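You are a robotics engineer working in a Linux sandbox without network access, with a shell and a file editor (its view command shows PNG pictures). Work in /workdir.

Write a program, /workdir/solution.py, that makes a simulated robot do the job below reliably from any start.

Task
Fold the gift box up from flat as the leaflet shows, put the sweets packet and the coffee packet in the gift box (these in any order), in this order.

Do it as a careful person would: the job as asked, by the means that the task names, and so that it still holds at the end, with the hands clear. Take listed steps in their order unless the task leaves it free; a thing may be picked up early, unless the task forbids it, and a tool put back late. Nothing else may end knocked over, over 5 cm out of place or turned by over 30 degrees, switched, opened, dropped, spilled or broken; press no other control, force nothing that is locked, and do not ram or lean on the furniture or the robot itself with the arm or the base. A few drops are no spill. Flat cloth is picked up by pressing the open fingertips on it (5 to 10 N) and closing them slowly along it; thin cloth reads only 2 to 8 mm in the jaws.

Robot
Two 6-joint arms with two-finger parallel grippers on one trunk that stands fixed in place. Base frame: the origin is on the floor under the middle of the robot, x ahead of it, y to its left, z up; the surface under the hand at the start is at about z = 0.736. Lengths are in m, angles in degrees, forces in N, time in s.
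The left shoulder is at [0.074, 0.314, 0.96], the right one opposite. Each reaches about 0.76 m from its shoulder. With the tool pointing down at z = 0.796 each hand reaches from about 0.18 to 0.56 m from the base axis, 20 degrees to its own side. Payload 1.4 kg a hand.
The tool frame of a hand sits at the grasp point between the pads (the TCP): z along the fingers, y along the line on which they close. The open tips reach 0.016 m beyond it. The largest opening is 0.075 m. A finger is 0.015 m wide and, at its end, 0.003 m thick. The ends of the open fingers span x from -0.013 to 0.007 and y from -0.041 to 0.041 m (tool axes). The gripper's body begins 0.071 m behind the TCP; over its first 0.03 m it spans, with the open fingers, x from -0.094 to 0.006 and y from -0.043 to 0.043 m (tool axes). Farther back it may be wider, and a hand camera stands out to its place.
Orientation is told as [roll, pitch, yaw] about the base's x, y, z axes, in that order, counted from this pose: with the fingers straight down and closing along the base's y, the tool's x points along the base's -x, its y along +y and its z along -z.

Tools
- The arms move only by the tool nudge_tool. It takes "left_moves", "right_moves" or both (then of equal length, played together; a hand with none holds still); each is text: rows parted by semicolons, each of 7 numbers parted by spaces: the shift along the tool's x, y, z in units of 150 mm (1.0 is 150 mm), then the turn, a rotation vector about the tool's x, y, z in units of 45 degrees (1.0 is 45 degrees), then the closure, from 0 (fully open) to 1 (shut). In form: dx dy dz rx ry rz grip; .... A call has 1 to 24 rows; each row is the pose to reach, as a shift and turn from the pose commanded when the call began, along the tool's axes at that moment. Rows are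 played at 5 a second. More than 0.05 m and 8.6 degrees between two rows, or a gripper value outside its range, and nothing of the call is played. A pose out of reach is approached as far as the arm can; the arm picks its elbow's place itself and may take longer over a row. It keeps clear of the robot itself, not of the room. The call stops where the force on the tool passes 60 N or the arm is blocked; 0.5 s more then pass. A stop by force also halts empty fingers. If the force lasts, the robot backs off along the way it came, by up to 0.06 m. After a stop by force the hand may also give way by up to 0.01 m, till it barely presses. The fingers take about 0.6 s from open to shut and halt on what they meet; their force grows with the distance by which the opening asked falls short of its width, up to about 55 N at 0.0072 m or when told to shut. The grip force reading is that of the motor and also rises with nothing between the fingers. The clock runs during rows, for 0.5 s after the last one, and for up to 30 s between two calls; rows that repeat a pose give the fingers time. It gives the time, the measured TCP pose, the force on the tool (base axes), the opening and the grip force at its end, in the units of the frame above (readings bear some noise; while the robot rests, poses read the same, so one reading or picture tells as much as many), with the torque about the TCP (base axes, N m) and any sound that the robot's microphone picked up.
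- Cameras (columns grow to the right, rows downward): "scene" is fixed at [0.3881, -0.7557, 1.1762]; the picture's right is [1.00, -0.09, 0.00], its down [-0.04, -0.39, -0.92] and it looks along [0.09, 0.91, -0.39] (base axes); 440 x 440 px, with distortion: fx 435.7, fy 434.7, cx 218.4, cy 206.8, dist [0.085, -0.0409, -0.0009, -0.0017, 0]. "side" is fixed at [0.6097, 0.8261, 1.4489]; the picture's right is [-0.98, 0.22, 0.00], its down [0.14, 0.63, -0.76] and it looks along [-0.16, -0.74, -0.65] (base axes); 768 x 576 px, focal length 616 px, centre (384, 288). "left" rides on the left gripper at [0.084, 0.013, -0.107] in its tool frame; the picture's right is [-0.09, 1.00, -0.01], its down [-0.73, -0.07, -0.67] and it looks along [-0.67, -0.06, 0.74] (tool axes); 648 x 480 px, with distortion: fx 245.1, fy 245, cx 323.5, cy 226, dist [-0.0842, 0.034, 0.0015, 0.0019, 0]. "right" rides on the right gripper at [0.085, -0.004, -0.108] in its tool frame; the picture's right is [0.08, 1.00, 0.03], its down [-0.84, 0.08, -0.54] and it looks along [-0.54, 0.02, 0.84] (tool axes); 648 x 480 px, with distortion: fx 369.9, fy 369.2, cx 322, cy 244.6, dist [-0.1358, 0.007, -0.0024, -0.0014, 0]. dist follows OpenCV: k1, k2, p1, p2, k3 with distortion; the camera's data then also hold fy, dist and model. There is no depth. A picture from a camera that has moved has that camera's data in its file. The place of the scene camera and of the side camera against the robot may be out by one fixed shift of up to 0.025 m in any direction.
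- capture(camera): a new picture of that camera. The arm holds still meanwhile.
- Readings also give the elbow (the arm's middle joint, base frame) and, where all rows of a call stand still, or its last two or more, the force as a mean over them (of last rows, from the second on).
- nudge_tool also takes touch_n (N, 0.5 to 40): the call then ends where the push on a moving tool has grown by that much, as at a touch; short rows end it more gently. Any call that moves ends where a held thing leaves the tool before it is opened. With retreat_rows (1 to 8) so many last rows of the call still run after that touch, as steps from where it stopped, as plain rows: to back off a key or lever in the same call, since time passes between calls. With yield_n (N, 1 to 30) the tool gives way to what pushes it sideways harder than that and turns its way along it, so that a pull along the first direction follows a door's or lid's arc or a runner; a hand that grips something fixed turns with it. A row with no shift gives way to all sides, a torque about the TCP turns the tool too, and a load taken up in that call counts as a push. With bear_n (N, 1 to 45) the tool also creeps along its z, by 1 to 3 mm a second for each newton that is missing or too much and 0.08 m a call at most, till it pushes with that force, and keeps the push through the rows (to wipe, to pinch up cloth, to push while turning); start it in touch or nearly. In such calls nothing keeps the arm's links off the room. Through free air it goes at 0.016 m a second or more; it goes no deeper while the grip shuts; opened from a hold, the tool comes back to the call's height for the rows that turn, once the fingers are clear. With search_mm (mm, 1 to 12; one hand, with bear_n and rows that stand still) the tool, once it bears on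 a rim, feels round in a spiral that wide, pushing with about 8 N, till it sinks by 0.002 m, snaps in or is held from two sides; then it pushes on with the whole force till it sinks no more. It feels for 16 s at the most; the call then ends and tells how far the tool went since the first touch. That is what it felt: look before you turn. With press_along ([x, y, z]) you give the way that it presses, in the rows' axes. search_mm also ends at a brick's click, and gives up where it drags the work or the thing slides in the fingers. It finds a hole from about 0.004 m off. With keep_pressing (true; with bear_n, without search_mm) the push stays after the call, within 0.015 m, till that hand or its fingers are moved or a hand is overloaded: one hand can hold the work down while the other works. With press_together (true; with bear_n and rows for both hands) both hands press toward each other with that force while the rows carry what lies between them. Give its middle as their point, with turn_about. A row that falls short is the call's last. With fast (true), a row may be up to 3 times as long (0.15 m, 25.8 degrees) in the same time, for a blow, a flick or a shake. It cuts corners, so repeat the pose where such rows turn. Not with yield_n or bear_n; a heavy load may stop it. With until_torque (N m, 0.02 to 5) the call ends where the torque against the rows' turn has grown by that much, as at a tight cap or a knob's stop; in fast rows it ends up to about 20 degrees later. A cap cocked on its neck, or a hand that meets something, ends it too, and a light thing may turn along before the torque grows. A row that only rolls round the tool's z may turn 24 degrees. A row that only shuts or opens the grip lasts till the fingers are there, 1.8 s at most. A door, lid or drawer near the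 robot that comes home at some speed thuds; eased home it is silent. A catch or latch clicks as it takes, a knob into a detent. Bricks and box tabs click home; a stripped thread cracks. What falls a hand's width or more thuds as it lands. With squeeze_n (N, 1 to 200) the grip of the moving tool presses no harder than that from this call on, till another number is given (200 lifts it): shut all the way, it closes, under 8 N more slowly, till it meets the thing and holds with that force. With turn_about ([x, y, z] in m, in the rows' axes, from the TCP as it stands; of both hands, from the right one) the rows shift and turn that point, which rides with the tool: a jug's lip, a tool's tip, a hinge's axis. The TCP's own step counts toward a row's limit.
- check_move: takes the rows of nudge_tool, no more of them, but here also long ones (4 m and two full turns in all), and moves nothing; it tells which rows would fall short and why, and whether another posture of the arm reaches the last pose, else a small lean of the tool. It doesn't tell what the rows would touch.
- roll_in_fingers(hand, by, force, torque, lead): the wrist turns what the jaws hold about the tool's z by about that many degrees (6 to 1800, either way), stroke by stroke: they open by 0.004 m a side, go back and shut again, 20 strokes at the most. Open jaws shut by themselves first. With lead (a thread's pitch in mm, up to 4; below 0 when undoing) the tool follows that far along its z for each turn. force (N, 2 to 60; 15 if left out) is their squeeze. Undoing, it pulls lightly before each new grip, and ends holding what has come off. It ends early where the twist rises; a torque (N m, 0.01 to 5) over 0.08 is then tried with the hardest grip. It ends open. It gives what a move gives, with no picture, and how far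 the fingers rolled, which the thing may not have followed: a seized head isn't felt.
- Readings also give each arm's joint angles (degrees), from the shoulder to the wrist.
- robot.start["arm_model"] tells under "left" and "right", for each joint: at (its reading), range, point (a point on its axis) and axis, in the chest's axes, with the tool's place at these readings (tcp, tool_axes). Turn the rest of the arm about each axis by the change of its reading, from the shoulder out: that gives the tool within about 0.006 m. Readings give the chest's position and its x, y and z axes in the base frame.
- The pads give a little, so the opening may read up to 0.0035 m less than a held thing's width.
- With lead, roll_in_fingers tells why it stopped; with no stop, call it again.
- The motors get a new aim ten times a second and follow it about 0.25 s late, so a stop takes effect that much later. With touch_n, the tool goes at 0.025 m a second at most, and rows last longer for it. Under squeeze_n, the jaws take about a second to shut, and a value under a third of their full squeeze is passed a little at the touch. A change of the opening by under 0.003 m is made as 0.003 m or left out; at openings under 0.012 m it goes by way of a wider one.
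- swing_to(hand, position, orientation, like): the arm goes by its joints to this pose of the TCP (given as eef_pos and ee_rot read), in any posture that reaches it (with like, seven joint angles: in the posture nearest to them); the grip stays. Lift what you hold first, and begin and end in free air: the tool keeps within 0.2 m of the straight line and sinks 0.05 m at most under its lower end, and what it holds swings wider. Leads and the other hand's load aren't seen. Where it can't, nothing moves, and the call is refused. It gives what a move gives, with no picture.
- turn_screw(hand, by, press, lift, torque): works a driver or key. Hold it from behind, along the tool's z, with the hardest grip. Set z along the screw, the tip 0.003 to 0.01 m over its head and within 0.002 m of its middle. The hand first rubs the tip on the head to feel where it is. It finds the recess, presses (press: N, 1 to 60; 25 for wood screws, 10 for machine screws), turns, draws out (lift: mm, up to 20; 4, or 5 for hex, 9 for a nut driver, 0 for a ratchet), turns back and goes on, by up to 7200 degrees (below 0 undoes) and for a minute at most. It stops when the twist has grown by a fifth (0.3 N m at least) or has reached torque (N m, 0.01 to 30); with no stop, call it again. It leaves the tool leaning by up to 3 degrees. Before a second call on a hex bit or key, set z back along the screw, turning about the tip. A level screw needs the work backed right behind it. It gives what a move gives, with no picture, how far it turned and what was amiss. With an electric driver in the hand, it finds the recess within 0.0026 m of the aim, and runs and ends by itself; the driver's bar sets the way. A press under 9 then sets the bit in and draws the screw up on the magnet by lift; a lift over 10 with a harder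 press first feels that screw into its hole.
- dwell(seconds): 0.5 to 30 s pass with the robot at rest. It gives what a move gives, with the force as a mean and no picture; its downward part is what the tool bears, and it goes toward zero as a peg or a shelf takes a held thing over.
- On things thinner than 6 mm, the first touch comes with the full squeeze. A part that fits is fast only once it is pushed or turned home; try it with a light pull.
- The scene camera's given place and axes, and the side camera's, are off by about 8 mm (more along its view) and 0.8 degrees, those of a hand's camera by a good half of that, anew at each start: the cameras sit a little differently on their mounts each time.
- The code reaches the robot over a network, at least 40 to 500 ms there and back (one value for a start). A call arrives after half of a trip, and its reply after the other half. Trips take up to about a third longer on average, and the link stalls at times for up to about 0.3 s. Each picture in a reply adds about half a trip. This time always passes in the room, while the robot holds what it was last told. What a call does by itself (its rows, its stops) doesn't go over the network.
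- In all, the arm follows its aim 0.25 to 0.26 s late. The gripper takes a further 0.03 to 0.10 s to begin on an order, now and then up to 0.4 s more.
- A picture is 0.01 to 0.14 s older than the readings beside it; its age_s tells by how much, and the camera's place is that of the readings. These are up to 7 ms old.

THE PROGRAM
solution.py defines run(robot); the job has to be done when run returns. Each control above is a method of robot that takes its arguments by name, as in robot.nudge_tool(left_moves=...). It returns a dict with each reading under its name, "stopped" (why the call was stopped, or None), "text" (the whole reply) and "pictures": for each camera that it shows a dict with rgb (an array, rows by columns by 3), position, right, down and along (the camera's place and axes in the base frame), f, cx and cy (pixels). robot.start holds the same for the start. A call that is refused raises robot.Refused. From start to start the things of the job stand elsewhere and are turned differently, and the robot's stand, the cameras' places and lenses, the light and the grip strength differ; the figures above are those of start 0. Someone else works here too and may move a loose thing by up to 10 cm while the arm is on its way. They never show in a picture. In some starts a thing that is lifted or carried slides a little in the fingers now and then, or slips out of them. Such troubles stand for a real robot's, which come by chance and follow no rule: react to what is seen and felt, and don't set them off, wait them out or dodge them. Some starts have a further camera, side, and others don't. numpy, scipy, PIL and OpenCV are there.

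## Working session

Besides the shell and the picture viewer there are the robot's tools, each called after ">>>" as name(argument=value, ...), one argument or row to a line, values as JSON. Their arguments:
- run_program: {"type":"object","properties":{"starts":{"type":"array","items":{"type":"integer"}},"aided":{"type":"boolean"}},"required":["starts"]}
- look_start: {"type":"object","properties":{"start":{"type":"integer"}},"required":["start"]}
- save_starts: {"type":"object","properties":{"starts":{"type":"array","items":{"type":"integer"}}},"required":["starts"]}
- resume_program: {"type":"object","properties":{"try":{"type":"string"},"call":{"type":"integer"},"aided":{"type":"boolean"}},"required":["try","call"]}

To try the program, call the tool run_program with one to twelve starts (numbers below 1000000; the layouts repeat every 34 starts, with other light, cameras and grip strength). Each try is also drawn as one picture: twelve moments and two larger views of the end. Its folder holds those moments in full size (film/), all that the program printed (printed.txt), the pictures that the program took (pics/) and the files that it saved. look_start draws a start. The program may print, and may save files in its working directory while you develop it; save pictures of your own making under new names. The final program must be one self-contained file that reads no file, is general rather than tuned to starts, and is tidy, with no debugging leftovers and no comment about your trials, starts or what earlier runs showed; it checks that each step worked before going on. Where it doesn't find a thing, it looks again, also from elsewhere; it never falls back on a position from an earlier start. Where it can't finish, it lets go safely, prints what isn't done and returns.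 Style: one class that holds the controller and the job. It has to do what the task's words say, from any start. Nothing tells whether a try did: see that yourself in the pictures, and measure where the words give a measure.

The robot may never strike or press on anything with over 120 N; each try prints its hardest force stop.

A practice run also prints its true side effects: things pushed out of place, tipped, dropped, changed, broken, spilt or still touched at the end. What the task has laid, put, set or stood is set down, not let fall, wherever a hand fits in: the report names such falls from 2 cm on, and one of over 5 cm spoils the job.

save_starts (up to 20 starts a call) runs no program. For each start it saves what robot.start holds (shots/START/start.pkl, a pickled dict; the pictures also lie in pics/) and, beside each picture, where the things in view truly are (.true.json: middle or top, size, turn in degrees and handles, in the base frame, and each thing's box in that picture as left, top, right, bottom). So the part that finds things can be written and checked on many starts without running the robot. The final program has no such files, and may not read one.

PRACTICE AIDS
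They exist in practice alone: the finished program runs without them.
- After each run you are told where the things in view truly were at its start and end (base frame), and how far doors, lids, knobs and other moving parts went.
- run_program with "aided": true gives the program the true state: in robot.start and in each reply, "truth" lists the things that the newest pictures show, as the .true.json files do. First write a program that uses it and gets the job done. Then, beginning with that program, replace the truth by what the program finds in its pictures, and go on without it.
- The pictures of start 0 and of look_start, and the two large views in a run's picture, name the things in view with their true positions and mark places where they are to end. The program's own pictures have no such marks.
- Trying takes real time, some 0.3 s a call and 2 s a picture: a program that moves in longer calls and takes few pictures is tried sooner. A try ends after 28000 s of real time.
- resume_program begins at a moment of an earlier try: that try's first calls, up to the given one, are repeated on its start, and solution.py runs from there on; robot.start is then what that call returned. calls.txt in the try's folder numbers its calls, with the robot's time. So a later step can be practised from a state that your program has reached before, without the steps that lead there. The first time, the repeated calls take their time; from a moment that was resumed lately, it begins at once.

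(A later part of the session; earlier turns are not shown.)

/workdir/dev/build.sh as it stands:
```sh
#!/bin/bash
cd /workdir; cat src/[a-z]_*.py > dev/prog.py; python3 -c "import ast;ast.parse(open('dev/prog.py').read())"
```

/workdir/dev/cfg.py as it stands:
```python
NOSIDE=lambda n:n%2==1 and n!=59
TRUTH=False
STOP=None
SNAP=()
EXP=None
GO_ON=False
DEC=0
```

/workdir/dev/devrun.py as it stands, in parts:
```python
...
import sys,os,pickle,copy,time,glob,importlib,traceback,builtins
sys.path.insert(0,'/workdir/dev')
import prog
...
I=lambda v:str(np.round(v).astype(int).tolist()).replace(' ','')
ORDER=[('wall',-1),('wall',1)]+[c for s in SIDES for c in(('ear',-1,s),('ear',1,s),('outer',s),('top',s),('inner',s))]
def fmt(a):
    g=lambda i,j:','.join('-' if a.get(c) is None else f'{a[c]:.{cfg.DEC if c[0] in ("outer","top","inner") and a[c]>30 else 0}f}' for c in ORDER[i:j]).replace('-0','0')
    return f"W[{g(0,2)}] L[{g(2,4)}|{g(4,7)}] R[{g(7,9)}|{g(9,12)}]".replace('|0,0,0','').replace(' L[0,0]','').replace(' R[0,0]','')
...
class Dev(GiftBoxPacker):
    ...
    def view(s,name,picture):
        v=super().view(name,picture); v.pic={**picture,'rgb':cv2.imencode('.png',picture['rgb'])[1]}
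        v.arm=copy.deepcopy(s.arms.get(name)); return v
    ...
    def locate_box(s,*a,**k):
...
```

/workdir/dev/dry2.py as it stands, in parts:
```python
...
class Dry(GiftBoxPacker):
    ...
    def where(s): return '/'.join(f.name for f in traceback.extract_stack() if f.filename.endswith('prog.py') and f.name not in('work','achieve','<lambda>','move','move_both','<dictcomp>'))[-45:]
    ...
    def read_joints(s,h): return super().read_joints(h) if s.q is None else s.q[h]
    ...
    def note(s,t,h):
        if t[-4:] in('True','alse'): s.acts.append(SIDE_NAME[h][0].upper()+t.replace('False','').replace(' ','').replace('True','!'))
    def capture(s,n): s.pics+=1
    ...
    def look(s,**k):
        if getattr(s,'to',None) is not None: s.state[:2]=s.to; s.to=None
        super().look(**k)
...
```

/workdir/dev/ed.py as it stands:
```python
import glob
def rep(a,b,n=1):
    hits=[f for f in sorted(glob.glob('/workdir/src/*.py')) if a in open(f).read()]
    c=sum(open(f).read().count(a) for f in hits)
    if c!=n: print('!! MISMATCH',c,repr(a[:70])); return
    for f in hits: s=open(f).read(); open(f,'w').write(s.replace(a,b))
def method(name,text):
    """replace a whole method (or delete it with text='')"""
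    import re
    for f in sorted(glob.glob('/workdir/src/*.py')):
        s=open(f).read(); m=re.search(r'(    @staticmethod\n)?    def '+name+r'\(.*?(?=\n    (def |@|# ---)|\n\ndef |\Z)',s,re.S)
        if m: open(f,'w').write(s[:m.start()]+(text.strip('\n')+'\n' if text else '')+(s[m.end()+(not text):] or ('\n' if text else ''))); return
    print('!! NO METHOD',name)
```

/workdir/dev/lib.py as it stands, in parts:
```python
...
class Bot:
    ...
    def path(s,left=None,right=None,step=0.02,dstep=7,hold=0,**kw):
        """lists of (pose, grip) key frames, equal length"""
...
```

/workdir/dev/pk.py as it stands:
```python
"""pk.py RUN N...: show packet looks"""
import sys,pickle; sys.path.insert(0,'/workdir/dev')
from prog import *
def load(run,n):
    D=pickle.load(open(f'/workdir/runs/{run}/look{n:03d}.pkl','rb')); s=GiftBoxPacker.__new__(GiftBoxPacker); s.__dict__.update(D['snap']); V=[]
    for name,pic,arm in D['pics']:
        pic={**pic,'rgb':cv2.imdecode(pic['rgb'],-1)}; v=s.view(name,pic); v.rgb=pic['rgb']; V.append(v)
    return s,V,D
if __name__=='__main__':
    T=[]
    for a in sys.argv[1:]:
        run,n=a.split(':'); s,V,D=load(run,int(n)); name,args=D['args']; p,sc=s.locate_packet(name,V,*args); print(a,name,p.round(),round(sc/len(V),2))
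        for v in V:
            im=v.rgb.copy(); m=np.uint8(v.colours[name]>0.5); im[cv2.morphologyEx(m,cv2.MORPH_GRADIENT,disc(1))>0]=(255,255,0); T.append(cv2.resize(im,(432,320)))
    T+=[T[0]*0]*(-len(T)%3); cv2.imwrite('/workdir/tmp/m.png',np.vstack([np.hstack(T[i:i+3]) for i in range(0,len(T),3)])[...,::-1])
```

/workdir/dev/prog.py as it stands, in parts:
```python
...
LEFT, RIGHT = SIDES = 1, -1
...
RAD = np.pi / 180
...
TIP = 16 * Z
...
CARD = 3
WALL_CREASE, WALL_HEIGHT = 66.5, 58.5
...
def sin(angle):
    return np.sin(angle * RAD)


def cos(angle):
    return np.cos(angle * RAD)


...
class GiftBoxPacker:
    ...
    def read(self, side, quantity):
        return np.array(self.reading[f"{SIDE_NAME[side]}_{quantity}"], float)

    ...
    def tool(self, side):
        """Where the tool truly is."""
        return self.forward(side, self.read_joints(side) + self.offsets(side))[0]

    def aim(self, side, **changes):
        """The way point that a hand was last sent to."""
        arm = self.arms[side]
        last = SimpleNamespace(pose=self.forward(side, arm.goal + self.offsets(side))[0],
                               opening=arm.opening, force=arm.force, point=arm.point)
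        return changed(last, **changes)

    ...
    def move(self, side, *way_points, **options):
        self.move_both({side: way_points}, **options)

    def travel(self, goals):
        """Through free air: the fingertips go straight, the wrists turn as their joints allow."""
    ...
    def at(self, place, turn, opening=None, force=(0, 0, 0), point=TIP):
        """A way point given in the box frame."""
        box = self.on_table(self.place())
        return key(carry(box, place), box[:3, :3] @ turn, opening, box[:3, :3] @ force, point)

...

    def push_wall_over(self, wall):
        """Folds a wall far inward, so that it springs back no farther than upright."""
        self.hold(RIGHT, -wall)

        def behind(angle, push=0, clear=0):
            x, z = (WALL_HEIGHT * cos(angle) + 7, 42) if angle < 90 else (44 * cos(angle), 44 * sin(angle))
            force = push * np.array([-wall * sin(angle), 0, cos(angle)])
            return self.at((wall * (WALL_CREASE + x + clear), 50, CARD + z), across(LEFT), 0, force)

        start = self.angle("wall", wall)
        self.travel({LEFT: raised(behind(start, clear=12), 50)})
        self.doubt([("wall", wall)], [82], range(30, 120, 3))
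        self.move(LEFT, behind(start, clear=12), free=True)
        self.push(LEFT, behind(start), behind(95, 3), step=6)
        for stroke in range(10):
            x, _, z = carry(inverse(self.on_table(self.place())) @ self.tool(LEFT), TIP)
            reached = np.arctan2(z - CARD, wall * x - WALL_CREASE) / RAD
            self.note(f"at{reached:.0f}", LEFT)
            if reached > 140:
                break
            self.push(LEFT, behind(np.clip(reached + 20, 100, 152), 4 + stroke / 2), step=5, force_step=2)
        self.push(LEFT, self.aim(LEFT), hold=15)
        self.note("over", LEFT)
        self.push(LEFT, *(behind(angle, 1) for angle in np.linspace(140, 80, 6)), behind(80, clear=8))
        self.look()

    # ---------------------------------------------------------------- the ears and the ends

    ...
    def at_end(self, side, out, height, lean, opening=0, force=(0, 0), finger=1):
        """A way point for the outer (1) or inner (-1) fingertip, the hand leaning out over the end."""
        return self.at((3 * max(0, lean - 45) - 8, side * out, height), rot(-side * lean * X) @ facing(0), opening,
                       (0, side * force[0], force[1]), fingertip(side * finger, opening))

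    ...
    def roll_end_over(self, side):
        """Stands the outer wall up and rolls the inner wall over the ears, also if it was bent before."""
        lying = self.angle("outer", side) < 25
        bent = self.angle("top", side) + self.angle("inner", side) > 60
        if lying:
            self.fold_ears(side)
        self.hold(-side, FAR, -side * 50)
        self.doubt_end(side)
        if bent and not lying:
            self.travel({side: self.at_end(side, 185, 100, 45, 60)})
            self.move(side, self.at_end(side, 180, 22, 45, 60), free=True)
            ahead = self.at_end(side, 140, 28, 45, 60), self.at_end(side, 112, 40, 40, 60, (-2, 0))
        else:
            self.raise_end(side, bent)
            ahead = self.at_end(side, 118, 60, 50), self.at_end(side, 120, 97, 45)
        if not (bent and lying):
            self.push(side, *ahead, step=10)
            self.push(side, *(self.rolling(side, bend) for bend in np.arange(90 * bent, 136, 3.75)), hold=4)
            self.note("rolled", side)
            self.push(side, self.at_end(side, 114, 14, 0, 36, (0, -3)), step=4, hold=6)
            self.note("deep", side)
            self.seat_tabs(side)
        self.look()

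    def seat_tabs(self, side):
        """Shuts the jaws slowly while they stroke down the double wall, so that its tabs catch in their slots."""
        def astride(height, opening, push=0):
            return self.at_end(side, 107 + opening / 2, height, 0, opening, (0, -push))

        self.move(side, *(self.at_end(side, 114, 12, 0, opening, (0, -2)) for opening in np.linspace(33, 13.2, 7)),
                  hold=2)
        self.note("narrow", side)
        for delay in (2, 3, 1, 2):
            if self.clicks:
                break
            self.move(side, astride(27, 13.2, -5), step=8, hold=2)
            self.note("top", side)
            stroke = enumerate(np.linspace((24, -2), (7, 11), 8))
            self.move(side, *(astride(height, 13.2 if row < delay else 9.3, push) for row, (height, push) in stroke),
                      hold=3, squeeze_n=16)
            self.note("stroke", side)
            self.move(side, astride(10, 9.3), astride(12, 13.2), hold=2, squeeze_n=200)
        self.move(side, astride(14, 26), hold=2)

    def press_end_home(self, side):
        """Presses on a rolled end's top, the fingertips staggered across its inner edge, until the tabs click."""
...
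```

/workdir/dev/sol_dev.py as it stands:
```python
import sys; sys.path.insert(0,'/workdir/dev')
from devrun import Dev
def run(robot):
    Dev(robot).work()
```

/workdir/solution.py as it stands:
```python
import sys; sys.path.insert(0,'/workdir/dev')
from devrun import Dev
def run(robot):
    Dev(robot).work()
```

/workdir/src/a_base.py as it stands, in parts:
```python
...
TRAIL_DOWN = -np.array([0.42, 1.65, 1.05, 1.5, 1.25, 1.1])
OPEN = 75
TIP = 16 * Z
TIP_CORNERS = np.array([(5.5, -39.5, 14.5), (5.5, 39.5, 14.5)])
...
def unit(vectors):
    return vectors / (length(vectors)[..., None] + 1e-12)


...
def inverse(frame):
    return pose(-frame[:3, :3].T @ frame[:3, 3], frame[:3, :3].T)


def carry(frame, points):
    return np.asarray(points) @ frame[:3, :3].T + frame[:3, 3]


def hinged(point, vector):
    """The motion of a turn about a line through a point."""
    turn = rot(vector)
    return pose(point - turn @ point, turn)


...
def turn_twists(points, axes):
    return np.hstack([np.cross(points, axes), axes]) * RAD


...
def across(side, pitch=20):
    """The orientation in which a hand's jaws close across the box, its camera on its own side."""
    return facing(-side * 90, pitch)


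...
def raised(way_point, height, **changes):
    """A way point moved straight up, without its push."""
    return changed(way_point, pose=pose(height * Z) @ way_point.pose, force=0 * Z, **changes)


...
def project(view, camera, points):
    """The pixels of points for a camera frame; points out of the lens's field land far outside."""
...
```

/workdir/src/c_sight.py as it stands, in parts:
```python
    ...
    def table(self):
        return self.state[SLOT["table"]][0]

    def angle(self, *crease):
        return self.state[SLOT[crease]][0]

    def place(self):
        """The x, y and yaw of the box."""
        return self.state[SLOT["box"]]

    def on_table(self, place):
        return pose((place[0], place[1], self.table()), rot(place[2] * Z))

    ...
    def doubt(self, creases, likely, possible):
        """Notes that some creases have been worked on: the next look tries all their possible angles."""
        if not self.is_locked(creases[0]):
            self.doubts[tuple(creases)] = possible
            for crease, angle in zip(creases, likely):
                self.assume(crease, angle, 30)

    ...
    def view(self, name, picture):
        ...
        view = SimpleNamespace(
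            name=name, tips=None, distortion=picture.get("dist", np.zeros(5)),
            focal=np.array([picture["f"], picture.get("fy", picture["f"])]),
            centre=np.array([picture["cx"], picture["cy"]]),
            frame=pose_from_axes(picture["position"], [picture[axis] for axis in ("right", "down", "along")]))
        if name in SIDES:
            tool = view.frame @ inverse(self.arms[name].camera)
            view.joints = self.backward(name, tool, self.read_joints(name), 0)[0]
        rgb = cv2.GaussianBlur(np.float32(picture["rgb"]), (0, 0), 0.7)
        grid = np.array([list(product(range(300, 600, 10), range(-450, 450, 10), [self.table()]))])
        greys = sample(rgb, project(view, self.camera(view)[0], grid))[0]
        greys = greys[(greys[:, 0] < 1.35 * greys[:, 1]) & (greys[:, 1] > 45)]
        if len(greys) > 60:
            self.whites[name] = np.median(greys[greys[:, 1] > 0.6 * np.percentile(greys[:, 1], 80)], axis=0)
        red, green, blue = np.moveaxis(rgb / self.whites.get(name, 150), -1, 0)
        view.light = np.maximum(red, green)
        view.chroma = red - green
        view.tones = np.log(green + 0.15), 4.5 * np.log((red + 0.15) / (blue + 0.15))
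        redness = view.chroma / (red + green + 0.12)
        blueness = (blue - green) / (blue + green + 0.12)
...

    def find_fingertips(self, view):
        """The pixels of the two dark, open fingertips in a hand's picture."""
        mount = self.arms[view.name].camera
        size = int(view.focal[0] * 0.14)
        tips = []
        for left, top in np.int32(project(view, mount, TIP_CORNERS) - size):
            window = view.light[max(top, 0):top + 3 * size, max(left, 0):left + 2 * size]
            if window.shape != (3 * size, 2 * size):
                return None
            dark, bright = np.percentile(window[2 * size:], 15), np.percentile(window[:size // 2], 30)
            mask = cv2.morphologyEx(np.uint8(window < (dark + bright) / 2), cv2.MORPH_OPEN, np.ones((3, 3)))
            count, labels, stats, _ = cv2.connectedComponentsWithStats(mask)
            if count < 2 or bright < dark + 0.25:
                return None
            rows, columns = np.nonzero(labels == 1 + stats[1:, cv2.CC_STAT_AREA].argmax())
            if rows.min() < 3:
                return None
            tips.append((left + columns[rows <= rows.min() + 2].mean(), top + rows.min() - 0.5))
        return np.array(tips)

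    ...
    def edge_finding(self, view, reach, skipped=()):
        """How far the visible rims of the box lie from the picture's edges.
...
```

View /workdir/tmp/m.png

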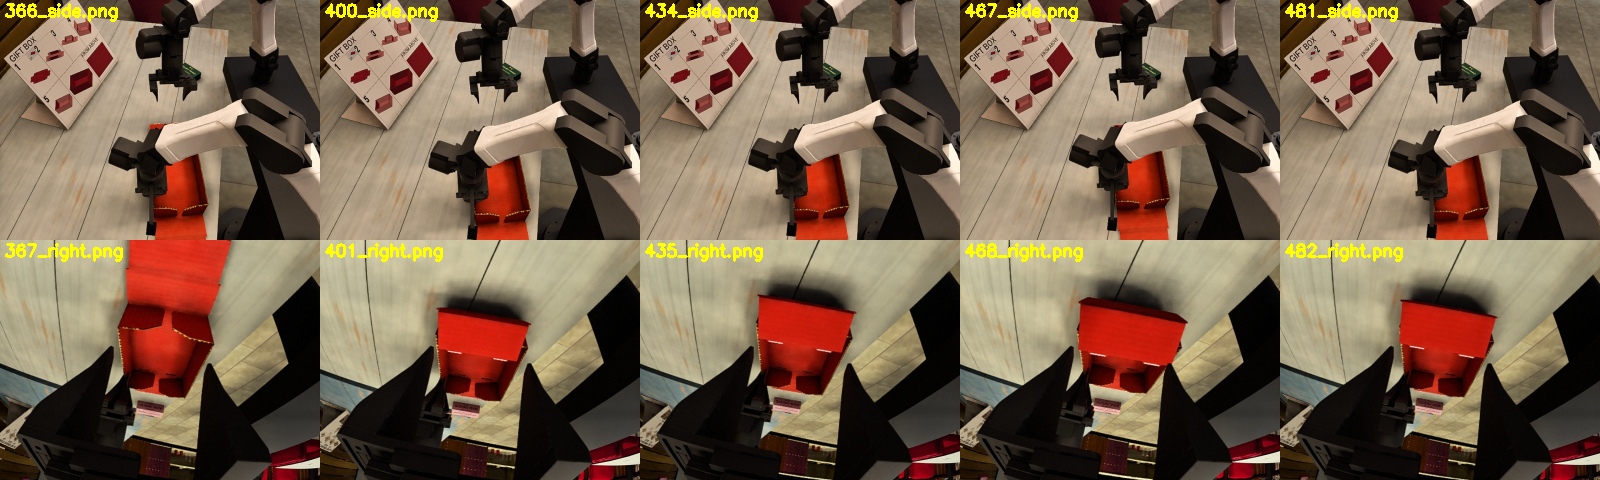

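```bash
cd /workdir && cat > tmp/e.py <<'EOF'
import sys; sys.path.insert(0,'/workdir/dev')
from ed import *
rep('''        rgb = cv2.GaussianBlur(np.float32(picture["rgb"]), (0, 0), 0.7)
''','''        rgb = cv2.GaussianBlur(np.float32(picture["rgb"]), (0, 0), 0.7)
        if name not in SIDES:
            self.black_out_arms(view, rgb)
''')
rep('''    def find_fingertips(self, view):''','''    def black_out_arms(self, view, rgb):
        """Darkens the arms' white links in a fixed camera's picture, so that they do not pass for table."""
        camera = self.camera(view)[0]
        for side in SIDES:
            elbow, wrist = self.read(side, "elbow") * 1000, carry(self.tool(side), -185 * Z)
            for point in np.linspace(elbow, [self.arms[side].points[1], wrist], 12).reshape(-1, 3):
                radius = 42 * view.focal[0] / max(100, carry(inverse(camera), point)[2])
                cv2.circle(rgb, np.int32(project(view, camera, point)).tolist(), int(radius), 0, -1)

    def find_fingertips(self, view):''')
EOF
python3 tmp/e.py; dev/build.sh; cat runs/058_start59/pics/367_right.json | head -c 600; cat > tmp/t.py <<'EOF'
import sys,json; sys.path.insert(0,'/workdir/dev')
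from pk import *
from devrun import fmt,ORDER,I
import glob
T=[]
for n in (12,25,36,38,40,46,54):
    s,V,D=load('059_start59',n); s.views=V; a,k=D['args']; q=s.locate_box(*a,**k); print(n,round(q,2),I(s.place()),fmt({c:s.angle(*c) for c in ORDER}),[(f.found,round(f.missed)) for f in [s.edge_finding(v,3) for v in V]])
    if n in (25,38,46):
        for v in V[:2]: T.append(cv2.resize(np.uint8(v.rgb*np.where(v.light>0.01,1,0.45)[...,None]),(400,330)))
cv2.imwrite('/workdir/tmp/m.png',np.vstack([np.hstack(T[i::2]) for i in (0,1)])[...,::-1])
def pics(ns):
    for j in ns:
        f=glob.glob(f'/workdir/runs/058_start59/pics/{j:03d}_*.png')[0]; p=json.load(open(f[:-3]+'json')); p['rgb']=cv2.imread(f)[...,::-1]; n=f.split('_')[-1][:-4]
        yield {'left':1,'right':-1}.get(n,n),p
s,V,D=load('059_start59',38); s.views=[s.view(n,p) for n,p in pics((365,366,367))]; s.doubt([('wall',-1)],[78],range(60,95,2)); s.doubt([('ear',-1,-1)],[78],range(60,95,2)); q=s.locate_box(); print(round(q,2),I(s.place()),fmt({c:s.angle(*c) for c in ORDER}))
EOF
python3 tmp/t.py; python3 dev/sum.py 059 59 52 68 | cut -c1-130
```

```text
{"position": [0.3958, -0.2506, 1.0004], "right": [-0.9804, -0.1213, -0.1549], "down": [-0.1966, 0.5752, 0.7941], "along": [-0.0071, 0.809, -0.5877], "f": 374.2, "cx": 325.0, "cy": 235.1, "fy": 374.6, "dist": [-0.1461, 0.0088, 0.0003, 0.0008, 0], "model": "radial", "age_s": 0.026}12 0.88 [413,-212,-14] W[0,0] [(np.int64(158), 17), (np.int64(87), 39), (np.int64(172), 7), (np.int64(134), 3)]
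25 0.93 [399,-21,-2] W[62,60] [(np.int64(118), 9), (np.int64(110), 17), (np.int64(169), 1), (np.int64(141), 3)]
36 0.86 [395,3,1] W[80,87] L[83,87] R[82,0] [(np.int64(101), 8), (np.int64(76), 33), (np.int64(146), 0)]
38 0.71 [399,33,1] W[78,88] L[83,89] R[84,92] [(np.int64(98), 30), (np.int64(55), 44), (np.int64(116), 28)]
40 0.78 [390,51,0] W[85,87] L[83,87] R[86,94|85,48,53] [(np.int64(93), 6), (np.int64(58), 61), (np.int64(140), 4)]
46 0.89 [395,-48,1] W[86,87] L[83,86] R[89,89|89,83,96] [(np.int64(113), 8), (np.int64(105), 33), (np.int64(201), 3)]
54 0.83 [391,-9,0] W[88,88] L[89,89|89,83,96] R[89,89|88,83,96] [(np.int64(82), 5), (np.int64(61), 43), (np.int64(165), 6)]
0.81 [396,35,1] W[78,87] L[83,88] R[89,93]
== 52 creasing the near wall
  53[pinched] m[2,-2,1] W[63,87] |r [70,-56,38] lag[-2,-4,-4] F[7,3,2] w2
look26 q0.75 [392,-7,1] W[62,87] err[3,-6,-1] z-3
  54[at101] m[2,-1,0] W[100,88] |l [-57,51,48] lag[-3,-2,-1] F[-9,3,1] w0
  55[at109] m[2,0,-1] W[105,88] |l [-54,53,39] lag[10,-2,2] F[-10,4,3] w0
  56[at119] m[0,-1,-1] W[117,88] |l [-48,52,36] lag[8,-3,1] F[-11,3,3] w0
  57[at131] m[0,0,-1] W[131,88] |l [-42,52,32] lag[8,-2,0] F[-10,3,5] w0
  58[at138] m[0,1,-1] W[138,88] L[-4,0] R[-4,0] |l [-41,52,26] lag[12,-1,-2] F[-12,4,8] w0
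  59[at140] m[0,0,-1] W[139,88] L[-6,0] R[-6,0] |l [-39,51,26] lag[12,-2,-2] F[-12,4,10] w0
  60[at141] m[1,0,-1] W[140,88] L[-7,0] R[-7,0] |l [-39,51,26] lag[12,-1,-2] F[-12,3,10] w0
  61[over] m[0,0,-1] |l [-39,51,26] lag[11,-1,-2] F[-10,2,10] w0
look27 q0.74 [394,-7,0] W[80,87] err[4,-7,-1] z-3
== 62 folding the far left ear
  63[ear] m[0,0,0] W[82,88] L[-1,154] R[-1,0] |l [48,77,42] lag[-4,-5,-2] F[-7,6,1] w0
look28 q0.76 [394,-6,0] W[80,87] L[0,87] err[4,-6,-1] z-3
== 64 folding the near left ear
look29 q0.82 [386,-7,-2] W[80,61] L[0,88] err[4,-6,-1] z-3
  65[pinched] m[3,2,1] tilt1 W[86,62] L[-1,89] |r [-67,-57,35] lag[-1,-3,-1] F[-6,-3,1] w2
look30 q0.78 [392,-1,1] W[86,61] L[0,88] err[5,-5,-1] z-3
  66[ear] m[1,0,0] W[88,62] L[145,89] |l [-38,72,43] lag[-6,0,-2] F[6,-2,-1] w0
look31 q0.80 [392,-1,1] W[87,60] L[83,87] err[4,-5,-1] z-3
== 67 folding the near right ear
look32 q0.83 [392,-2,1] W[81,60] L[83,87] err[4,-6,-1] z-3
  68[pinched] m[2,3,0] tilt1 W[85,61] L[83,89] |l [-64,57,36] lag[-4,3,-2] F[-6,3,1] w2
look33 q0.79 [393,5,0] W[84,60] L[83,88] err[3,-5,-1] z-3
```

View /workdir/tmp/m.png

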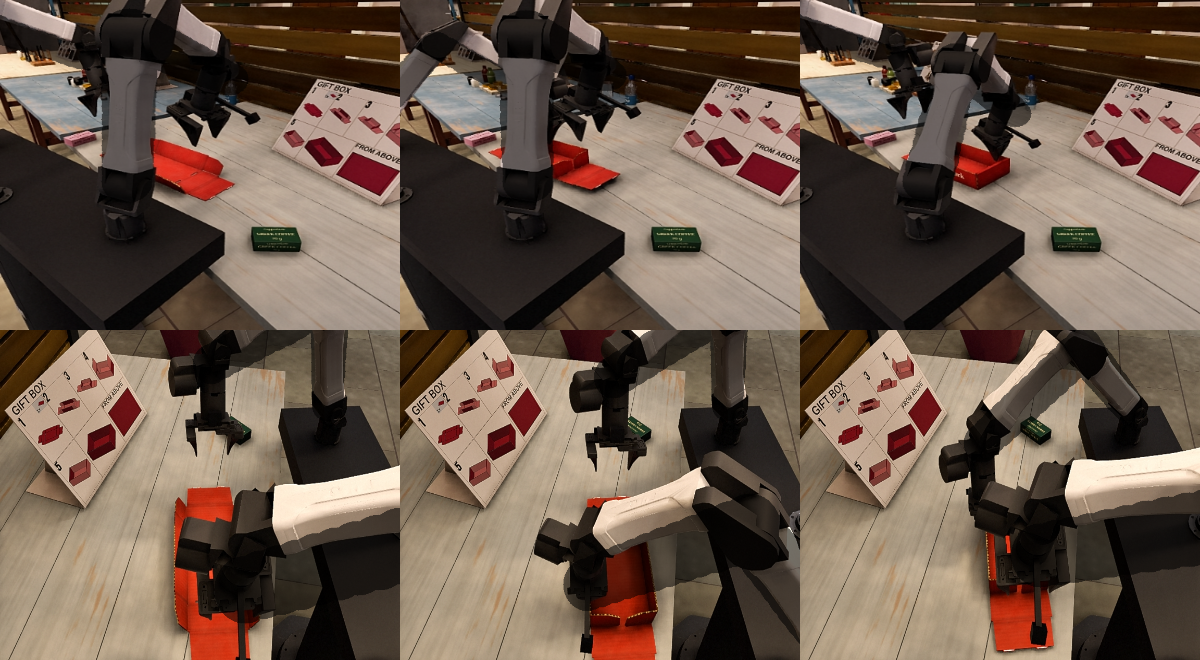

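```bash
cd /workdir && cat > tmp/e.py <<'EOF'
import sys; sys.path.insert(0,'/workdir/dev')
from ed import *
method('forward','''
    def skeleton(self, side, joints):
        """The tool pose at these joint angles, and a point and the axis of each joint."""
        arm = self.arms[side]
        frame, points, axes = np.eye(4), [], []
        for point, axis, angle in zip(arm.points, arm.axes, joints - arm.angles):
            points.append(carry(frame, point))
            axes.append(frame[:3, :3] @ axis)
            frame = frame @ hinged(point, axis * angle)
        return frame @ arm.tool, points, axes

    def forward(self, side, joints):
        """The tool pose at these joint angles, and the twist of each joint."""
        tool, points, axes = self.skeleton(side, joints)
        return tool, turn_twists(points, axes)
''')
method('black_out_arms','''
    def black_out_arms(self, view, rgb):
        """Darkens the arms' white links in a fixed camera's picture, so that they do not pass for table."""
        camera = self.camera(view)[0]
        for side in SIDES:
            _, (_, shoulder, elbow, wrist, *_), axes = self.skeleton(side, self.read_joints(side))
            forearm = elbow + FOREARM_OFFSET * np.cross(axes[2], unit(wrist - elbow))
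            for point in np.vstack(np.linspace((shoulder, forearm), (elbow, wrist), 12)[1:-1]):
                radius = 42 * view.focal[0] / max(100, carry(inverse(camera), point)[2])
                cv2.circle(rgb, np.int32(project(view, camera, point)).tolist(), int(radius), 0, -1)
''')
rep('OPEN = 75\n','FOREARM_OFFSET = -60\nOPEN = 75\n')
EOF
python3 tmp/e.py; dev/build.sh; python3 tmp/t.py | sed 's/np.int64//g'; cat > dev/rolls.py <<'EOF'
import sys,re,glob
for f in sorted(glob.glob(f'/workdir/runs/{sys.argv[1]}/log.txt')):
    L=open(f).read().split('\n'); o=''
    for i,l in enumerate(L):
        m=re.search(r'(\d+)\[(lift|upright|ahead|rolled|deep)\].* m(\[\S+\]).* W\[(\d+).*\|(.) \[(-?\d+),-?(\d+),(-?\d+)\]',l)
        if m:
            a=re.search(m[5].upper()+r'\[([^\]]+)\]',l); a=a[1] if a else ''
            if m[2]=='lift': o+=f'\n{f[14:17]}_{f[23:-8]}#{m[1]}{m[5]}'
            else: o+=f' {m[2][0]}({m[3]} W{m[4]} {a.replace("90,90|","")} y{m[7]} z{m[8]})'
    print(o,end='')
print()
EOF
python3 dev/rolls.py '05[79]*'
```

```text
12 0.91 [413,-212,-14] W[0,0] [((158), 15), ((90), 21), ((172), 7), ((134), 3)]
25 0.95 [399,-21,-2] W[62,60] [((119), 7), ((111), 6), ((169), 0), ((141), 4)]
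36 0.94 [395,3,1] W[80,87] L[83,87] R[82,0] [((99), 8), ((91), 4), ((146), 0)]
38 0.78 [399,33,1] W[78,88] L[83,88] R[85,92] [((88), 35), ((74), 6), ((117), 29)]
40 0.93 [390,51,0] W[85,87] L[83,87] R[84,94|88,73,104] [((92), 4), ((73), 4), ((149), 4)]
46 0.88 [395,-48,1] W[86,87] L[83,86] R[89,89|89,83,96] [((112), 6), ((106), 35), ((201), 4)]
54 0.82 [391,-9,0] W[88,88] L[89,89|89,83,96] R[89,89|88,83,96] [((85), 5), ((61), 47), ((165), 6)]
0.89 [396,35,1] W[78,87] L[83,88] R[89,93]

057_41#76r u([-1,4,0] W82 90,91|90,1,1 y106 z42) r([-1,-2,0] W86 88,98,27 y73 z38) d([-1,2,0] W86 89,98,52 y108 z16)
057_41#91l u([-2,-1,-1] W88 90,91|90,1,1 y105 z42) r([-3,4,0] W88 90,91|89,98,24 y71 z38) d([-2,0,0] W88 90,99,53 y105 z12)
057_55#54r u([1,4,1] W82 90,1,1 y105 z44) r([0,-1,1] W86 90,89|88,98,25 y72 z39) d([0,3,1] W86 90,99,50 y106 z17)
057_55#67l u([-1,-2,-1] W88 90,91|90,1,1 y106 z44) r([-2,3,-1] W88 89,89|87,88,46 y74 z35) d([-1,-1,-1] W88 90,99,52 y105 z15)
057_60#53r u([0,7,1] W83 91,92|90,1,1 y107 z41) r([-1,1,0] W85 89,90|88,95,31 y73 z37) d([0,6,0] W86 92,90|90,99,50 y108 z19)
057_60#66l u([1,-4,-1] W88 90,1,1 y106 z44) r([0,1,-1] W88 89,89|87,89,39 y73 z38) d([0,-3,-1] W88 89,98,51 y107 z19)
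057_62#49r u([0,6,0] W81 90,91|90,1,1 y107 z43) r([-1,1,0] W84 89,90|88,85,46 y76 z34) d([0,5,0] W86 92,90|90,96,52 y109 z18)
057_62#73l u([-1,-6,1] W88 90,1,1 y102 z44) r([0,-1,1] W88 89,89|86,87,35 y68 z42) d([-1,-5,0] W88 89,98,53 y104 z14)
057_63#55r u([0,5,0] W79 90,1,1 y104 z44) r([0,-1,0] W85 89,90|88,94,36 y71 z34) d([0,3,1] W86 90,100,49 y104 z17)
057_63#68l u([0,-5,0] W88 90,1,1 y105 z42) r([0,2,-1] W88 89,89|88,97,33 y75 z35) d([0,-3,-1] W88 90,100,49 y107 z16)
059_59#75r u([-1,7,1] W81 90,91|90,-1,-1 y107 z39) r([-1,2,1] W85 89,90|88,92,40 y74 z35) d([-1,6,1] W86 89,98,55 y108 z13)
059_59#88l u([-1,-5,0] W88 89,89|87,1,1 y104 z40) r([0,-1,0] W88 89,99,35 y76 z34) d([0,-5,0] W88 89,98,51 y104 z14)
```

```bash
cd /workdir && cat > dev/peek.py <<'EOF'
import numpy as np
def run(robot):
    r=robot.start
    for k in ('left_eef_pos','left_ee_rot','left_force','left_width','right_eef_pos','right_ee_rot','right_force','right_width'): print(k,r.get(k),end='; ')
    for c in ('scene','side','left','right'): robot.capture(camera=c)
EOF
cp dev/peek.py solution.py; sed -n 336,356p runs/058_start59/calls.txt | tr '\n' ';'
```

```text
336 529.9 s capture;337 530.1 s capture;338 530.3 s capture;339 534.8 s nudge_tool;340 536.4 s nudge_tool;341 537.9 s nudge_tool;342 539.5 s nudge_tool;343 544.4 s nudge_tool;344 547.4 s nudge_tool;345 552.8 s nudge_tool;346 555.1 s nudge_tool;347 560.6 s nudge_tool;348 564.8 s nudge_tool;349 567.9 s nudge_tool;350 570.5 s nudge_tool;351 571.3 s nudge_tool;352 573.2 s nudge_tool;353 576.2 s nudge_tool;354 577.0 s nudge_tool;355 578.9 s nudge_tool;356 580.3 s nudge_tool;
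```

>>> resume_program(
  try="058_start59",
  call=349,
  aided=true,
)

```text
start 59: the program ran to its end; ended at 569 s after 4 calls; force stops 0; side effects: giftbox back is still touched; giftbox right side is still touched; giftbox right inner is still touched; picture: runs/060_start59/film.png
truly, at the start (base frame, m): gift box middle [0.41, -0.206, 0.748], turned -103.0 degrees; sweets packet middle [0.509, 0.112, 0.762], turned -115.0 degrees; gift box inside top [0.414, -0.207, 0.75], turned -103.0 degrees; coffee packet middle [0.292, -0.464, 0.763], turned -51.0 degrees; gift box right front ear middle [0.287, -0.315, 0.748], turned to 0.0 degrees (shut 90.0, open 0.0); gift box right outer wall middle [0.379, -0.34, 0.748], turned to 0.0 degrees (shut 90.0, open 0.0); gift box front wall middle [0.317, -0.184, 0.748], turned to 0.0 degrees (shut 90.0, open 0.0); gift box right wall top middle [0.371, -0.371, 0.748], turned to 0.0 degrees (shut 90.0, open 0.0); gift box right inner wall middle [0.364, -0.402, 0.748], turned to 0.0 degrees (shut 90.0, open 0.0); gift box right back ear middle [0.471, -0.358, 0.748], turned to 0.0 degrees (shut 90.0, open 0.0); gift box back wall middle [0.503, -0.228, 0.748], turned to 0.0 degrees (shut 90.0, open 0.0); gift box left front ear middle [0.349, -0.053, 0.748], turned to 0.0 degrees (shut 90.0, open 0.0); gift box left outer wall middle [0.442, -0.072, 0.748], turned to 0.0 degrees (shut 90.0, open 0.0); gift box left wall top middle [0.449, -0.04, 0.748], turned to 0.0 degrees (shut 90.0, open 0.0); gift box left back ear middle [0.533, -0.096, 0.748], turned to 0.0 degrees (shut 90.0, open 0.0); gift box left inner wall middle [0.457, -0.009, 0.748], turned to 0.0 degrees (shut 90.0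, open 0.0)
truly, at the end (base frame, m): gift box middle [0.385, 0.058, 0.748], turned -89.0 degrees; sweets packet middle [0.385, 0.375, 0.762], turned -180.0 degrees; gift box inside top [0.389, 0.058, 0.75], turned -89.0 degrees; coffee packet middle [0.292, -0.464, 0.763], turned -51.0 degrees; gift box right inner wall middle [0.387, -0.032, 0.785], turned to 94.2 degrees (shut 90.0, open 0.0); gift box right outer wall middle [0.388, -0.051, 0.778], turned to 88.7 degrees (shut 90.0, open 0.0); gift box right wall top middle [0.388, -0.048, 0.808], turned to 58.2 degrees (shut 90.0, open 0.0); gift box right front ear middle [0.346, -0.048, 0.78], turned to 89.5 degrees (shut 90.0, open 0.0); gift box right back ear middle [0.425, -0.046, 0.777], turned to 89.5 degrees (shut 90.0, open 0.0); gift box left back ear middle [0.42, 0.165, 0.777], turned to 88.2 degrees (shut 90.0, open 0.0); gift box back wall middle [0.452, 0.06, 0.778], turned to 88.1 degrees (shut 90.0, open 0.0); gift box left outer wall middle [0.382, 0.196, 0.749], turned to 0.6 degrees (shut 90.0, open 0.0); gift box front wall middle [0.314, 0.057, 0.777], turned to 81.6 degrees (shut 90.0, open 0.0); gift box left front ear middle [0.341, 0.166, 0.78], turned to 82.6 degrees (shut 90.0, open 0.0); gift box left wall top middle [0.381, 0.228, 0.749], turned to 0.1 degrees (shut 90.0, open 0.0); gift box left inner wall middle [0.38, 0.26, 0.75], turned to 0.1 degrees (shut 90.0, open 0.0)
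truly, parts that move: gift box right front ear turns from 90 (shut) to 0 (open) degrees: 0 at the start, -6.5 to 142 on the way, 89.5 at the end; gift box right outer wall turns from 90 (shut) to 0 (open) degrees: 0 at the start, 0 to 90.4 on the way, 88.7 at the end; gift box front wall turns from 90 (shut) to 0 (open) degrees: 0 at the start, 0 to 139.2 on the way, 81.6 at the end; gift box right wall top turns from 90 (shut) to 0 (open) degrees: 0 at the start, 0 to 60.8 on the way, 58.2 at the end; gift box right inner wall turns from 90 (shut) to 0 (open) degrees: 0 at the start, 0 to 94.2 on the way, 94.2 at the end; gift box right back ear turns from 90 (shut) to 0 (open) degrees: 0 at the start, 0 to 152 on the way, 89.5 at the end; gift box back wall turns from 90 (shut) to 0 (open) degrees: 0 at the start, 0 to 113.6 on the way, 88.1 at the end; gift box left front ear turns from 90 (shut) to 0 (open) degrees: 0 at the start, -6.5 to 144 on the way, 82.6 at the end
left_eef_pos [0.4525, 0.1268, 0.798]; left_ee_rot [-3.6, -16.6, -87.9]; left_force [-7.0, 2.5, 14.4]; left_width 0.0023; right_eef_pos [0.3819, -0.0273, 0.7794]; right_ee_rot [1.4, -0.9, 1.3]; right_force [1.0, -0.2, 4.2]; right_width 0.0345;
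```

```bash
cd /workdir; cat dev/exp.py | head -30; cat dev/res.py; cat > tmp/e.py <<'EOF'
import sys; sys.path.insert(0,'/workdir/dev')
from ed import *
rep('''            _, (_, shoulder, elbow, wrist, *_), axes = self.skeleton(side, self.read_joints(side))
            forearm = elbow + FOREARM_OFFSET * np.cross(axes[2], unit(wrist - elbow))
            for point in np.vstack(np.linspace((shoulder, forearm), (elbow, wrist), 12)[1:-1]):''','''            tool, (_, shoulder, elbow, wrist, *_), axes = self.skeleton(side, self.read_joints(side))
            forearm = elbow + FOREARM_OFFSET * np.cross(unit(wrist - elbow), axes[2])
            links = np.linspace((shoulder, forearm, wrist), (elbow, wrist, carry(tool, -80 * Z)), 12)
            for point in np.vstack(links[1:-1]):''')
rep('FOREARM_OFFSET = -60','FOREARM_OFFSET = 60')
rep("arms' white links","arms' links")
method('push_wall_over','''
    def push_wall_over(self, wall):
        """Folds a wall far inward, so that it springs back no farther than upright."""
        self.hold(RIGHT, -wall)

        def behind(angle, push=0, clear=0):
            x, z = (WALL_HEIGHT * cos(angle) + 7, 44) if angle < 90 else (47 * cos(angle), 47 * sin(angle))
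            force = push * np.array([-wall * sin(angle), 0, cos(angle)])
            return self.at((wall * (WALL_CREASE + x + clear), 50, CARD + z), across(LEFT), 0, force)

        start = self.angle("wall", wall)
        self.travel({LEFT: raised(behind(start, clear=12), 50)})
        self.doubt([("wall", wall)], [82], range(30, 120, 3))
        self.move(LEFT, behind(start, clear=12), free=True)
        self.push(LEFT, behind(start), behind(95, 3), step=6)
        for push in np.linspace(4, 18, 12):
            x, _, z = carry(inverse(self.on_table(self.place())) @ self.tool(LEFT), TIP)
            reached = np.arctan2(z - CARD, wall * x - WALL_CREASE) / RAD
            self.note(f"at{reached:.0f} f{push:.0f}", LEFT)
            if reached > 152:
                break
            self.push(LEFT, behind(max(reached + 8, 100), push), step=5, force_step=2)
        self.push(LEFT, self.aim(LEFT), hold=15)
        self.note("over", LEFT)
        self.push(LEFT, *(behind(angle, 1) for angle in np.linspace(140, 80, 6)), behind(80, clear=8))
        self.look()
''')
method('seat_tabs','''
    def seat_tabs(self, side):
        """Shuts the jaws slowly while they stroke down the double wall, so that its tabs catch in their slots."""
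        def astride(height, opening, push=0):
            return self.at_end(side, 107 + opening / 2, height, 0, opening, (0, -push))

        self.move(side, *(self.at_end(side, 114, 12, 0, opening, (0, -2)) for opening in np.linspace(33, 13.2, 7)),
                  hold=2)
        self.note("narrow", side)
        for delay in (2, 3, 1, 2):
            if self.clicks:
                break
            self.move(side, astride(26, 13.2, -4), step=8, hold=2)
            self.note("top", side)
            stroke = enumerate(np.linspace((24, -2), (10, 3), 5))
            self.move(side, *(astride(height, 13.2 if row < delay else 9.3, push) for row, (height, push) in stroke),
                      hold=3, squeeze_n=16)
            self.note("stroke", side)
            self.move(side, astride(14, 9.3), astride(14, 13.2), hold=2, squeeze_n=200)
        self.move(side, astride(14, 26), hold=2)
''')
EOF
python3 tmp/e.py; dev/build.sh; cp dev/sol_dev.py solution.py; sed -i "s/^STOP=.*/STOP='fold_ends'/" dev/cfg.py; python3 dev/res.py 059_start59 52
```

```text
from prog import *
def trial(s,side,wall,P=40,sq=12,pitch=0,tilt=2.0,gap=3,wait=4,yaw=0,w0=75,rolls=(6,13,20),ts=3):
    edge = WALL_CREASE + WALL_HEIGHT; R=lambda t:rot(wall*t*Y)@rot(yaw*Z)@across(side,pitch); cx=-6*np.sign(pitch)*X*-1
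    o=[f'P{P} sq{sq} pitch{pitch} tilt{tilt} yaw{yaw}:']
    def st(t):
        T=inverse(s.on_table(s.place()))@s.tool(side); w=s.width(side)
        o.append(f"{t} a{s.true_angles()['wall',wall]:.0f} t{-wall*np.arcsin(T[0,2])/RAD:.1f} w{w:.0f} g{s.read(side,'grasp_force'):.0f} F{s.read(side,'force')[2]:.0f};")
    over = s.at((wall * (edge + gap), side * 45, 10), R(tilt), w0, point=fingertip(side * wall, w0)+cx)
    s.withdraw({side: raised(over, 40)}); s.move(side, over, step=10, free=True)
    s.move(side, s.at((wall * (edge + gap - w0 / 2), side * 45, CARD / 2), R(tilt), force=-P * Z,point=TIP+cx), step=6, force_step=6)
    s.move(side, s.aim(side, opening=45), hold=wait, squeeze_n=sq); st('sq'); w=s.width(side)
    k=lambda r:s.at((wall*(edge+1-w),side*45,CARD),R(-r),force=-P*Z,point=fingertip(-side*wall,w)+cx)
    for r in rolls:
        s.move(side,k(r),turn_step=ts); st(f'r{r}')
        if s.width(side)<50: break
    s.move(side,k(4)); s.grip(side,OPEN); s.log(*o)
    s.state[:3]=s.true_place()+s.err
def e3(s):
    side,wall=RIGHT,NEAR; s.stand_aside(LEFT)
    for kw in (dict(P=26,sq=6),dict(sq=7),dict(sq=12),dict(sq=20),dict(pitch=15),dict(pitch=-15)):
        try: trial(s,side,wall,**kw)
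        except RuntimeError as e: s.log(kw,e); s.let_go()

def est(s,side,t):
    a=s.true_angles(); T=inverse(s.on_table(s.place()))@s.tool(side); p=carry(T,s.arms[side].point)
    return f"{t} {a['outer',side]:.1f}/{a['top',side]:.1f}/{a['top',side]+a['inner',side]:.1f} z{p[2]:.0f} w{s.width(side):.1f} g{s.read(side,'grasp_force'):.0f} F{s.read(side,'force')[2]:.0f}{' CLICK' if s.clicks else ''};"
def e4(s,side=RIGHT,gaps=(10.9,10.3,9.7,9.1)):
    s.clicks=0
    s.move(side, s.at_end(side, 115, 24, 0, 40), step=4)
    s.move(side, s.at_end(side, 114, 18, 0, 35, (0, -3)), step=4, hold=8); s.log(est(s,side,'deep'))
"""res.py RUN K: prepare resuming from snapshot K"""
import sys,pickle; sys.path.insert(0,'/workdir/dev')
run,k=sys.argv[1],int(sys.argv[2]); f=open(f'/workdir/runs/{run}/states.pkl','rb'); S=pickle.load(f)
if isinstance(S,list): S=S[k][1]
else:
    for _ in range(k): S=pickle.load(f)
pickle.dump(S,open('/workdir/tmp/state.pkl','wb')); t=S['reading']['time']
L=[l.split() for l in open(f'/workdir/runs/{run}/calls.txt') if l[0].isdigit()]
print('time',t,[l for l in L if abs(float(l[1])-t)<0.35 and 'capture' not in l])
time 313.7 [['191', '313.7', 's', 'nudge_tool']]
```

>>> resume_program(
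  try="059_start59",
  call=191,
  aided=true,
)

```text
start 59: the program ran to its end; ended at 472 s after 102 calls; force stops 1, the hardest at 60 N; side effects: none; picture: runs/061_start59/film.png
truly, at the start (base frame, m): gift box middle [0.41, -0.206, 0.748], turned -103.0 degrees; sweets packet middle [0.509, 0.112, 0.762], turned -115.0 degrees; gift box inside top [0.414, -0.207, 0.75], turned -103.0 degrees; coffee packet middle [0.292, -0.464, 0.763], turned -51.0 degrees; gift box right front ear middle [0.287, -0.315, 0.748], turned to 0.0 degrees (shut 90.0, open 0.0); gift box right outer wall middle [0.379, -0.34, 0.748], turned to 0.0 degrees (shut 90.0, open 0.0); gift box front wall middle [0.317, -0.184, 0.748], turned to 0.0 degrees (shut 90.0, open 0.0); gift box right wall top middle [0.371, -0.371, 0.748], turned to 0.0 degrees (shut 90.0, open 0.0); gift box right inner wall middle [0.364, -0.402, 0.748], turned to 0.0 degrees (shut 90.0, open 0.0); gift box right back ear middle [0.471, -0.358, 0.748], turned to 0.0 degrees (shut 90.0, open 0.0); gift box back wall middle [0.503, -0.228, 0.748], turned to 0.0 degrees (shut 90.0, open 0.0); gift box left front ear middle [0.349, -0.053, 0.748], turned to 0.0 degrees (shut 90.0, open 0.0); gift box left outer wall middle [0.442, -0.072, 0.748], turned to 0.0 degrees (shut 90.0, open 0.0); gift box left wall top middle [0.449, -0.04, 0.748], turned to 0.0 degrees (shut 90.0, open 0.0); gift box left back ear middle [0.533, -0.096, 0.748], turned to 0.0 degrees (shut 90.0, open 0.0); gift box left inner wall middle [0.457, -0.009, 0.748], turned to 0.0 degrees (shut 90.0, open 0.0)
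truly, at the end (base frame, m): gift box middle [0.389, 0.005, 0.748], turned -88.0 degrees; sweets packet middle [0.37, 0.374, 0.762], turned -180.0 degrees; gift box inside top [0.393, 0.005, 0.75], turned -88.0 degrees; coffee packet middle [0.292, -0.464, 0.763], turned -51.0 degrees; gift box right front ear middle [0.306, -0.125, 0.776], turned to -40.4 degrees (shut 90.0, open 0.0); gift box right outer wall middle [0.393, -0.132, 0.749], turned to 0.1 degrees (shut 90.0, open 0.0); gift box front wall middle [0.321, 0.003, 0.778], turned to 87.9 degrees (shut 90.0, open 0.0); gift box right wall top middle [0.394, -0.164, 0.749], turned to 0.0 degrees (shut 90.0, open 0.0); gift box right inner wall middle [0.395, -0.196, 0.749], turned to 0.0 degrees (shut 90.0, open 0.0); gift box right back ear middle [0.472, -0.127, 0.773], turned to 0.0 degrees (shut 90.0, open 0.0); gift box left back ear middle [0.439, 0.112, 0.787], turned to 89.2 degrees (shut 90.0, open 0.0); gift box left inner wall middle [0.383, 0.207, 0.749], turned to 0.0 degrees (shut 90.0, open 0.0); gift box left wall top middle [0.384, 0.175, 0.749], turned to -0.0 degrees (shut 90.0, open 0.0); gift box left outer wall middle [0.385, 0.143, 0.749], turned to 0.2 degrees (shut 90.0, open 0.0); gift box left front ear middle [0.298, 0.13, 0.776], turned to -40.9 degrees (shut 90.0, open 0.0); gift box back wall middle [0.469, 0.008, 0.774], turned to 61.5 degrees (shut 90.0, open 0.0)
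truly, parts that move: gift box right front ear turns from 90 (shut) to 0 (open) degrees: 0 at the start, -75.7 to 0.5 on the way, -40.4 at the end; gift box right outer wall turns from 90 (shut) to 0 (open) degrees: 0 at the start, 0 to 1 on the way, 0.1 at the end; gift box front wall turns from 90 (shut) to 0 (open) degrees: 0 at the start, 0 to 162 on the way, 87.9 at the end; gift box right wall top turns from 90 (shut) to 0 (open) degrees: 0 at the start, 0 to 0 on the way, 0 at the end; gift box right inner wall turns from 90 (shut) to 0 (open) degrees: 0 at the start, 0 to 0 on the way, 0 at the end; gift box right back ear turns from 90 (shut) to 0 (open) degrees: 0 at the start, 0 to 0.1 on the way, 0 at the end; gift box back wall turns from 90 (shut) to 0 (open) degrees: 0 at the start, 0 to 111.7 on the way, 61.5 at the end; gift box left front ear turns from 90 (shut) to 0 (open) degrees: 0 at the start, -75.7 to 0 on the way, -40.9 at the end
```

```bash
cd /workdir && python3 dev/sum.py 061; python3 dev/sum.py 061 59 0 22 | cut -c1-130; python3 dev/rolls.py '061*'; python3 dev/strokes.py '061*'
```

```text
59: creanw:0 foldfle:14 foldnle:16 19 21 23 GAVE UP folding the near left ear did not succeed time 471 real 301 cpu 10 qmin 0.79
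== 0 creasing the near wall
  1[pinched] m[3,-1,1] W[63,87] |r [70,-55,38] lag[-2,-4,-4] F[8,3,2] w2
look26 q0.89 [393,-8,1] W[62,87] err[3,-6,-1] z-3
  2[at102 f4] m[1,-1,0] W[101,88] |l [-56,50,52] lag[-5,-1,-2] F[-7,2,1] w0
  3[at112 f5] m[2,-1,0] W[111,88] |l [-48,51,48] lag[-2,-1,-1] F[-10,2,2] w0
  4[at124 f7] m[2,-1,0] W[123,88] |l [-38,52,44] lag[-4,-2,-1] F[-10,2,3] w0
  5[at135 f8] m[1,-2,0] W[136,88] L[-1,0] R[-1,0] |l [-32,52,38] lag[-5,-2,0] F[-10,4,5] w0
  6[at139 f9] m[1,-2,0] W[140,88] L[-6,0] R[-6,0] |l [-29,52,35] lag[0,-2,-4] F[-11,3,7] w0
  7[at141 f10] m[0,-2,0] W[142,88] L[-11,0] R[-11,0] |l [-28,52,34] lag[1,-2,-5] F[-4,-1,13] w0
  8[at145 f12] m[1,-2,0] W[145,88] L[-18,0] R[-18,0] |l [-27,53,31] lag[1,-3,-5] F[-6,0,15] w0
  9[at146 f13] m[1,-2,0] W[147,88] L[-24,0] R[-24,0] |l [-26,52,30] lag[1,-2,-5] F[-4,0,16] w0
  10[at149 f14] m[1,-2,0] W[150,88] L[-30,0] R[-30,0] |l [-25,52,28] lag[1,-2,-5] F[-9,1,17] w0
  11[at152 f15] m[0,-2,0] W[152,88] L[-40,0] R[-40,0] |l [-23,52,26] lag[0,-2,-5] F[-12,4,19] w0
  12[at156 f17] m[0,-2,0] W[158,88] L[-60,0] R[-60,0] |l [-23,52,22] lag[0,-2,-3] F[-3,0,18] w0
  13[over] m[0,-2,0] W[162,88] L[-76,0] R[-76,0] |l [-21,52,19] lag[-1,-2,0] F[-3,0,17] w0
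look27 q0.79 [393,-8,0] W[94,87] err[3,-6,-1] z-3 TRUE W[95,88] L[-40,0] R[-40,0]
== 14 folding the far left ear
  15[ear] m[0,0,0] W[95,88] L[-40,155] R[-40,0] |l [48,76,42] lag[-4,-4,-1] F[-8,5,1] w0
look28 q0.81 [393,-8,0] W[93,87] L[0,88] err[3,-6,-1] z-3 TRUE W[95,88] L[-40,89] R[-40,0]
== 16 folding the near left ear
look29 q0.82 [385,-8,-2] W[93,61] L[0,87] err[4,-5,-1] z-3 TRUE W[95,62] L[-40,89] R[-40,0]
  17[pinched] m[4,1,1] W[88,62] L[-40,89] |r [-67,-58,34] lag[-1,-2,0] F[5,3,0] w2
look30 q0.89 [393,0,0] W[88,61] L[0,88] err[4,-5,-1] z-3 TRUE W[88,62] L[-40,89] R[-40,0]
  18[ear] m[0,0,0] L[-41,89] |l [-38,72,31] lag[-5,0,10] F[5,-2,-2] w0
look31 q0.90 [393,0,1] W[87,60] L[14,88] err[4,-5,-1] z-3 TRUE W[88,62] L[-41,89] R[-40,0]
== 19 folding the near left ear
  20[ear] m[0,0,0] |l [-40,69,43] lag[-4,3,-2] F[6,-2,-1] w0
look32 q0.90 [393,0,1] W[87,60] L[14,88] err[4,-5,-1] z-3 TRUE W[88,62] L[-41,89] R[-40,0]
== 21 folding the near left ear
  22[ear] m[0,0,0] |l [-41,70,41] lag[-3,2,0] F[6,-2,-1] w0
look33 q0.90 [393,0,1] W[87,60] L[14,89] err[4,-5,-1] z-3 TRUE W[88,62] L[-41,89] R[-40,0]
```

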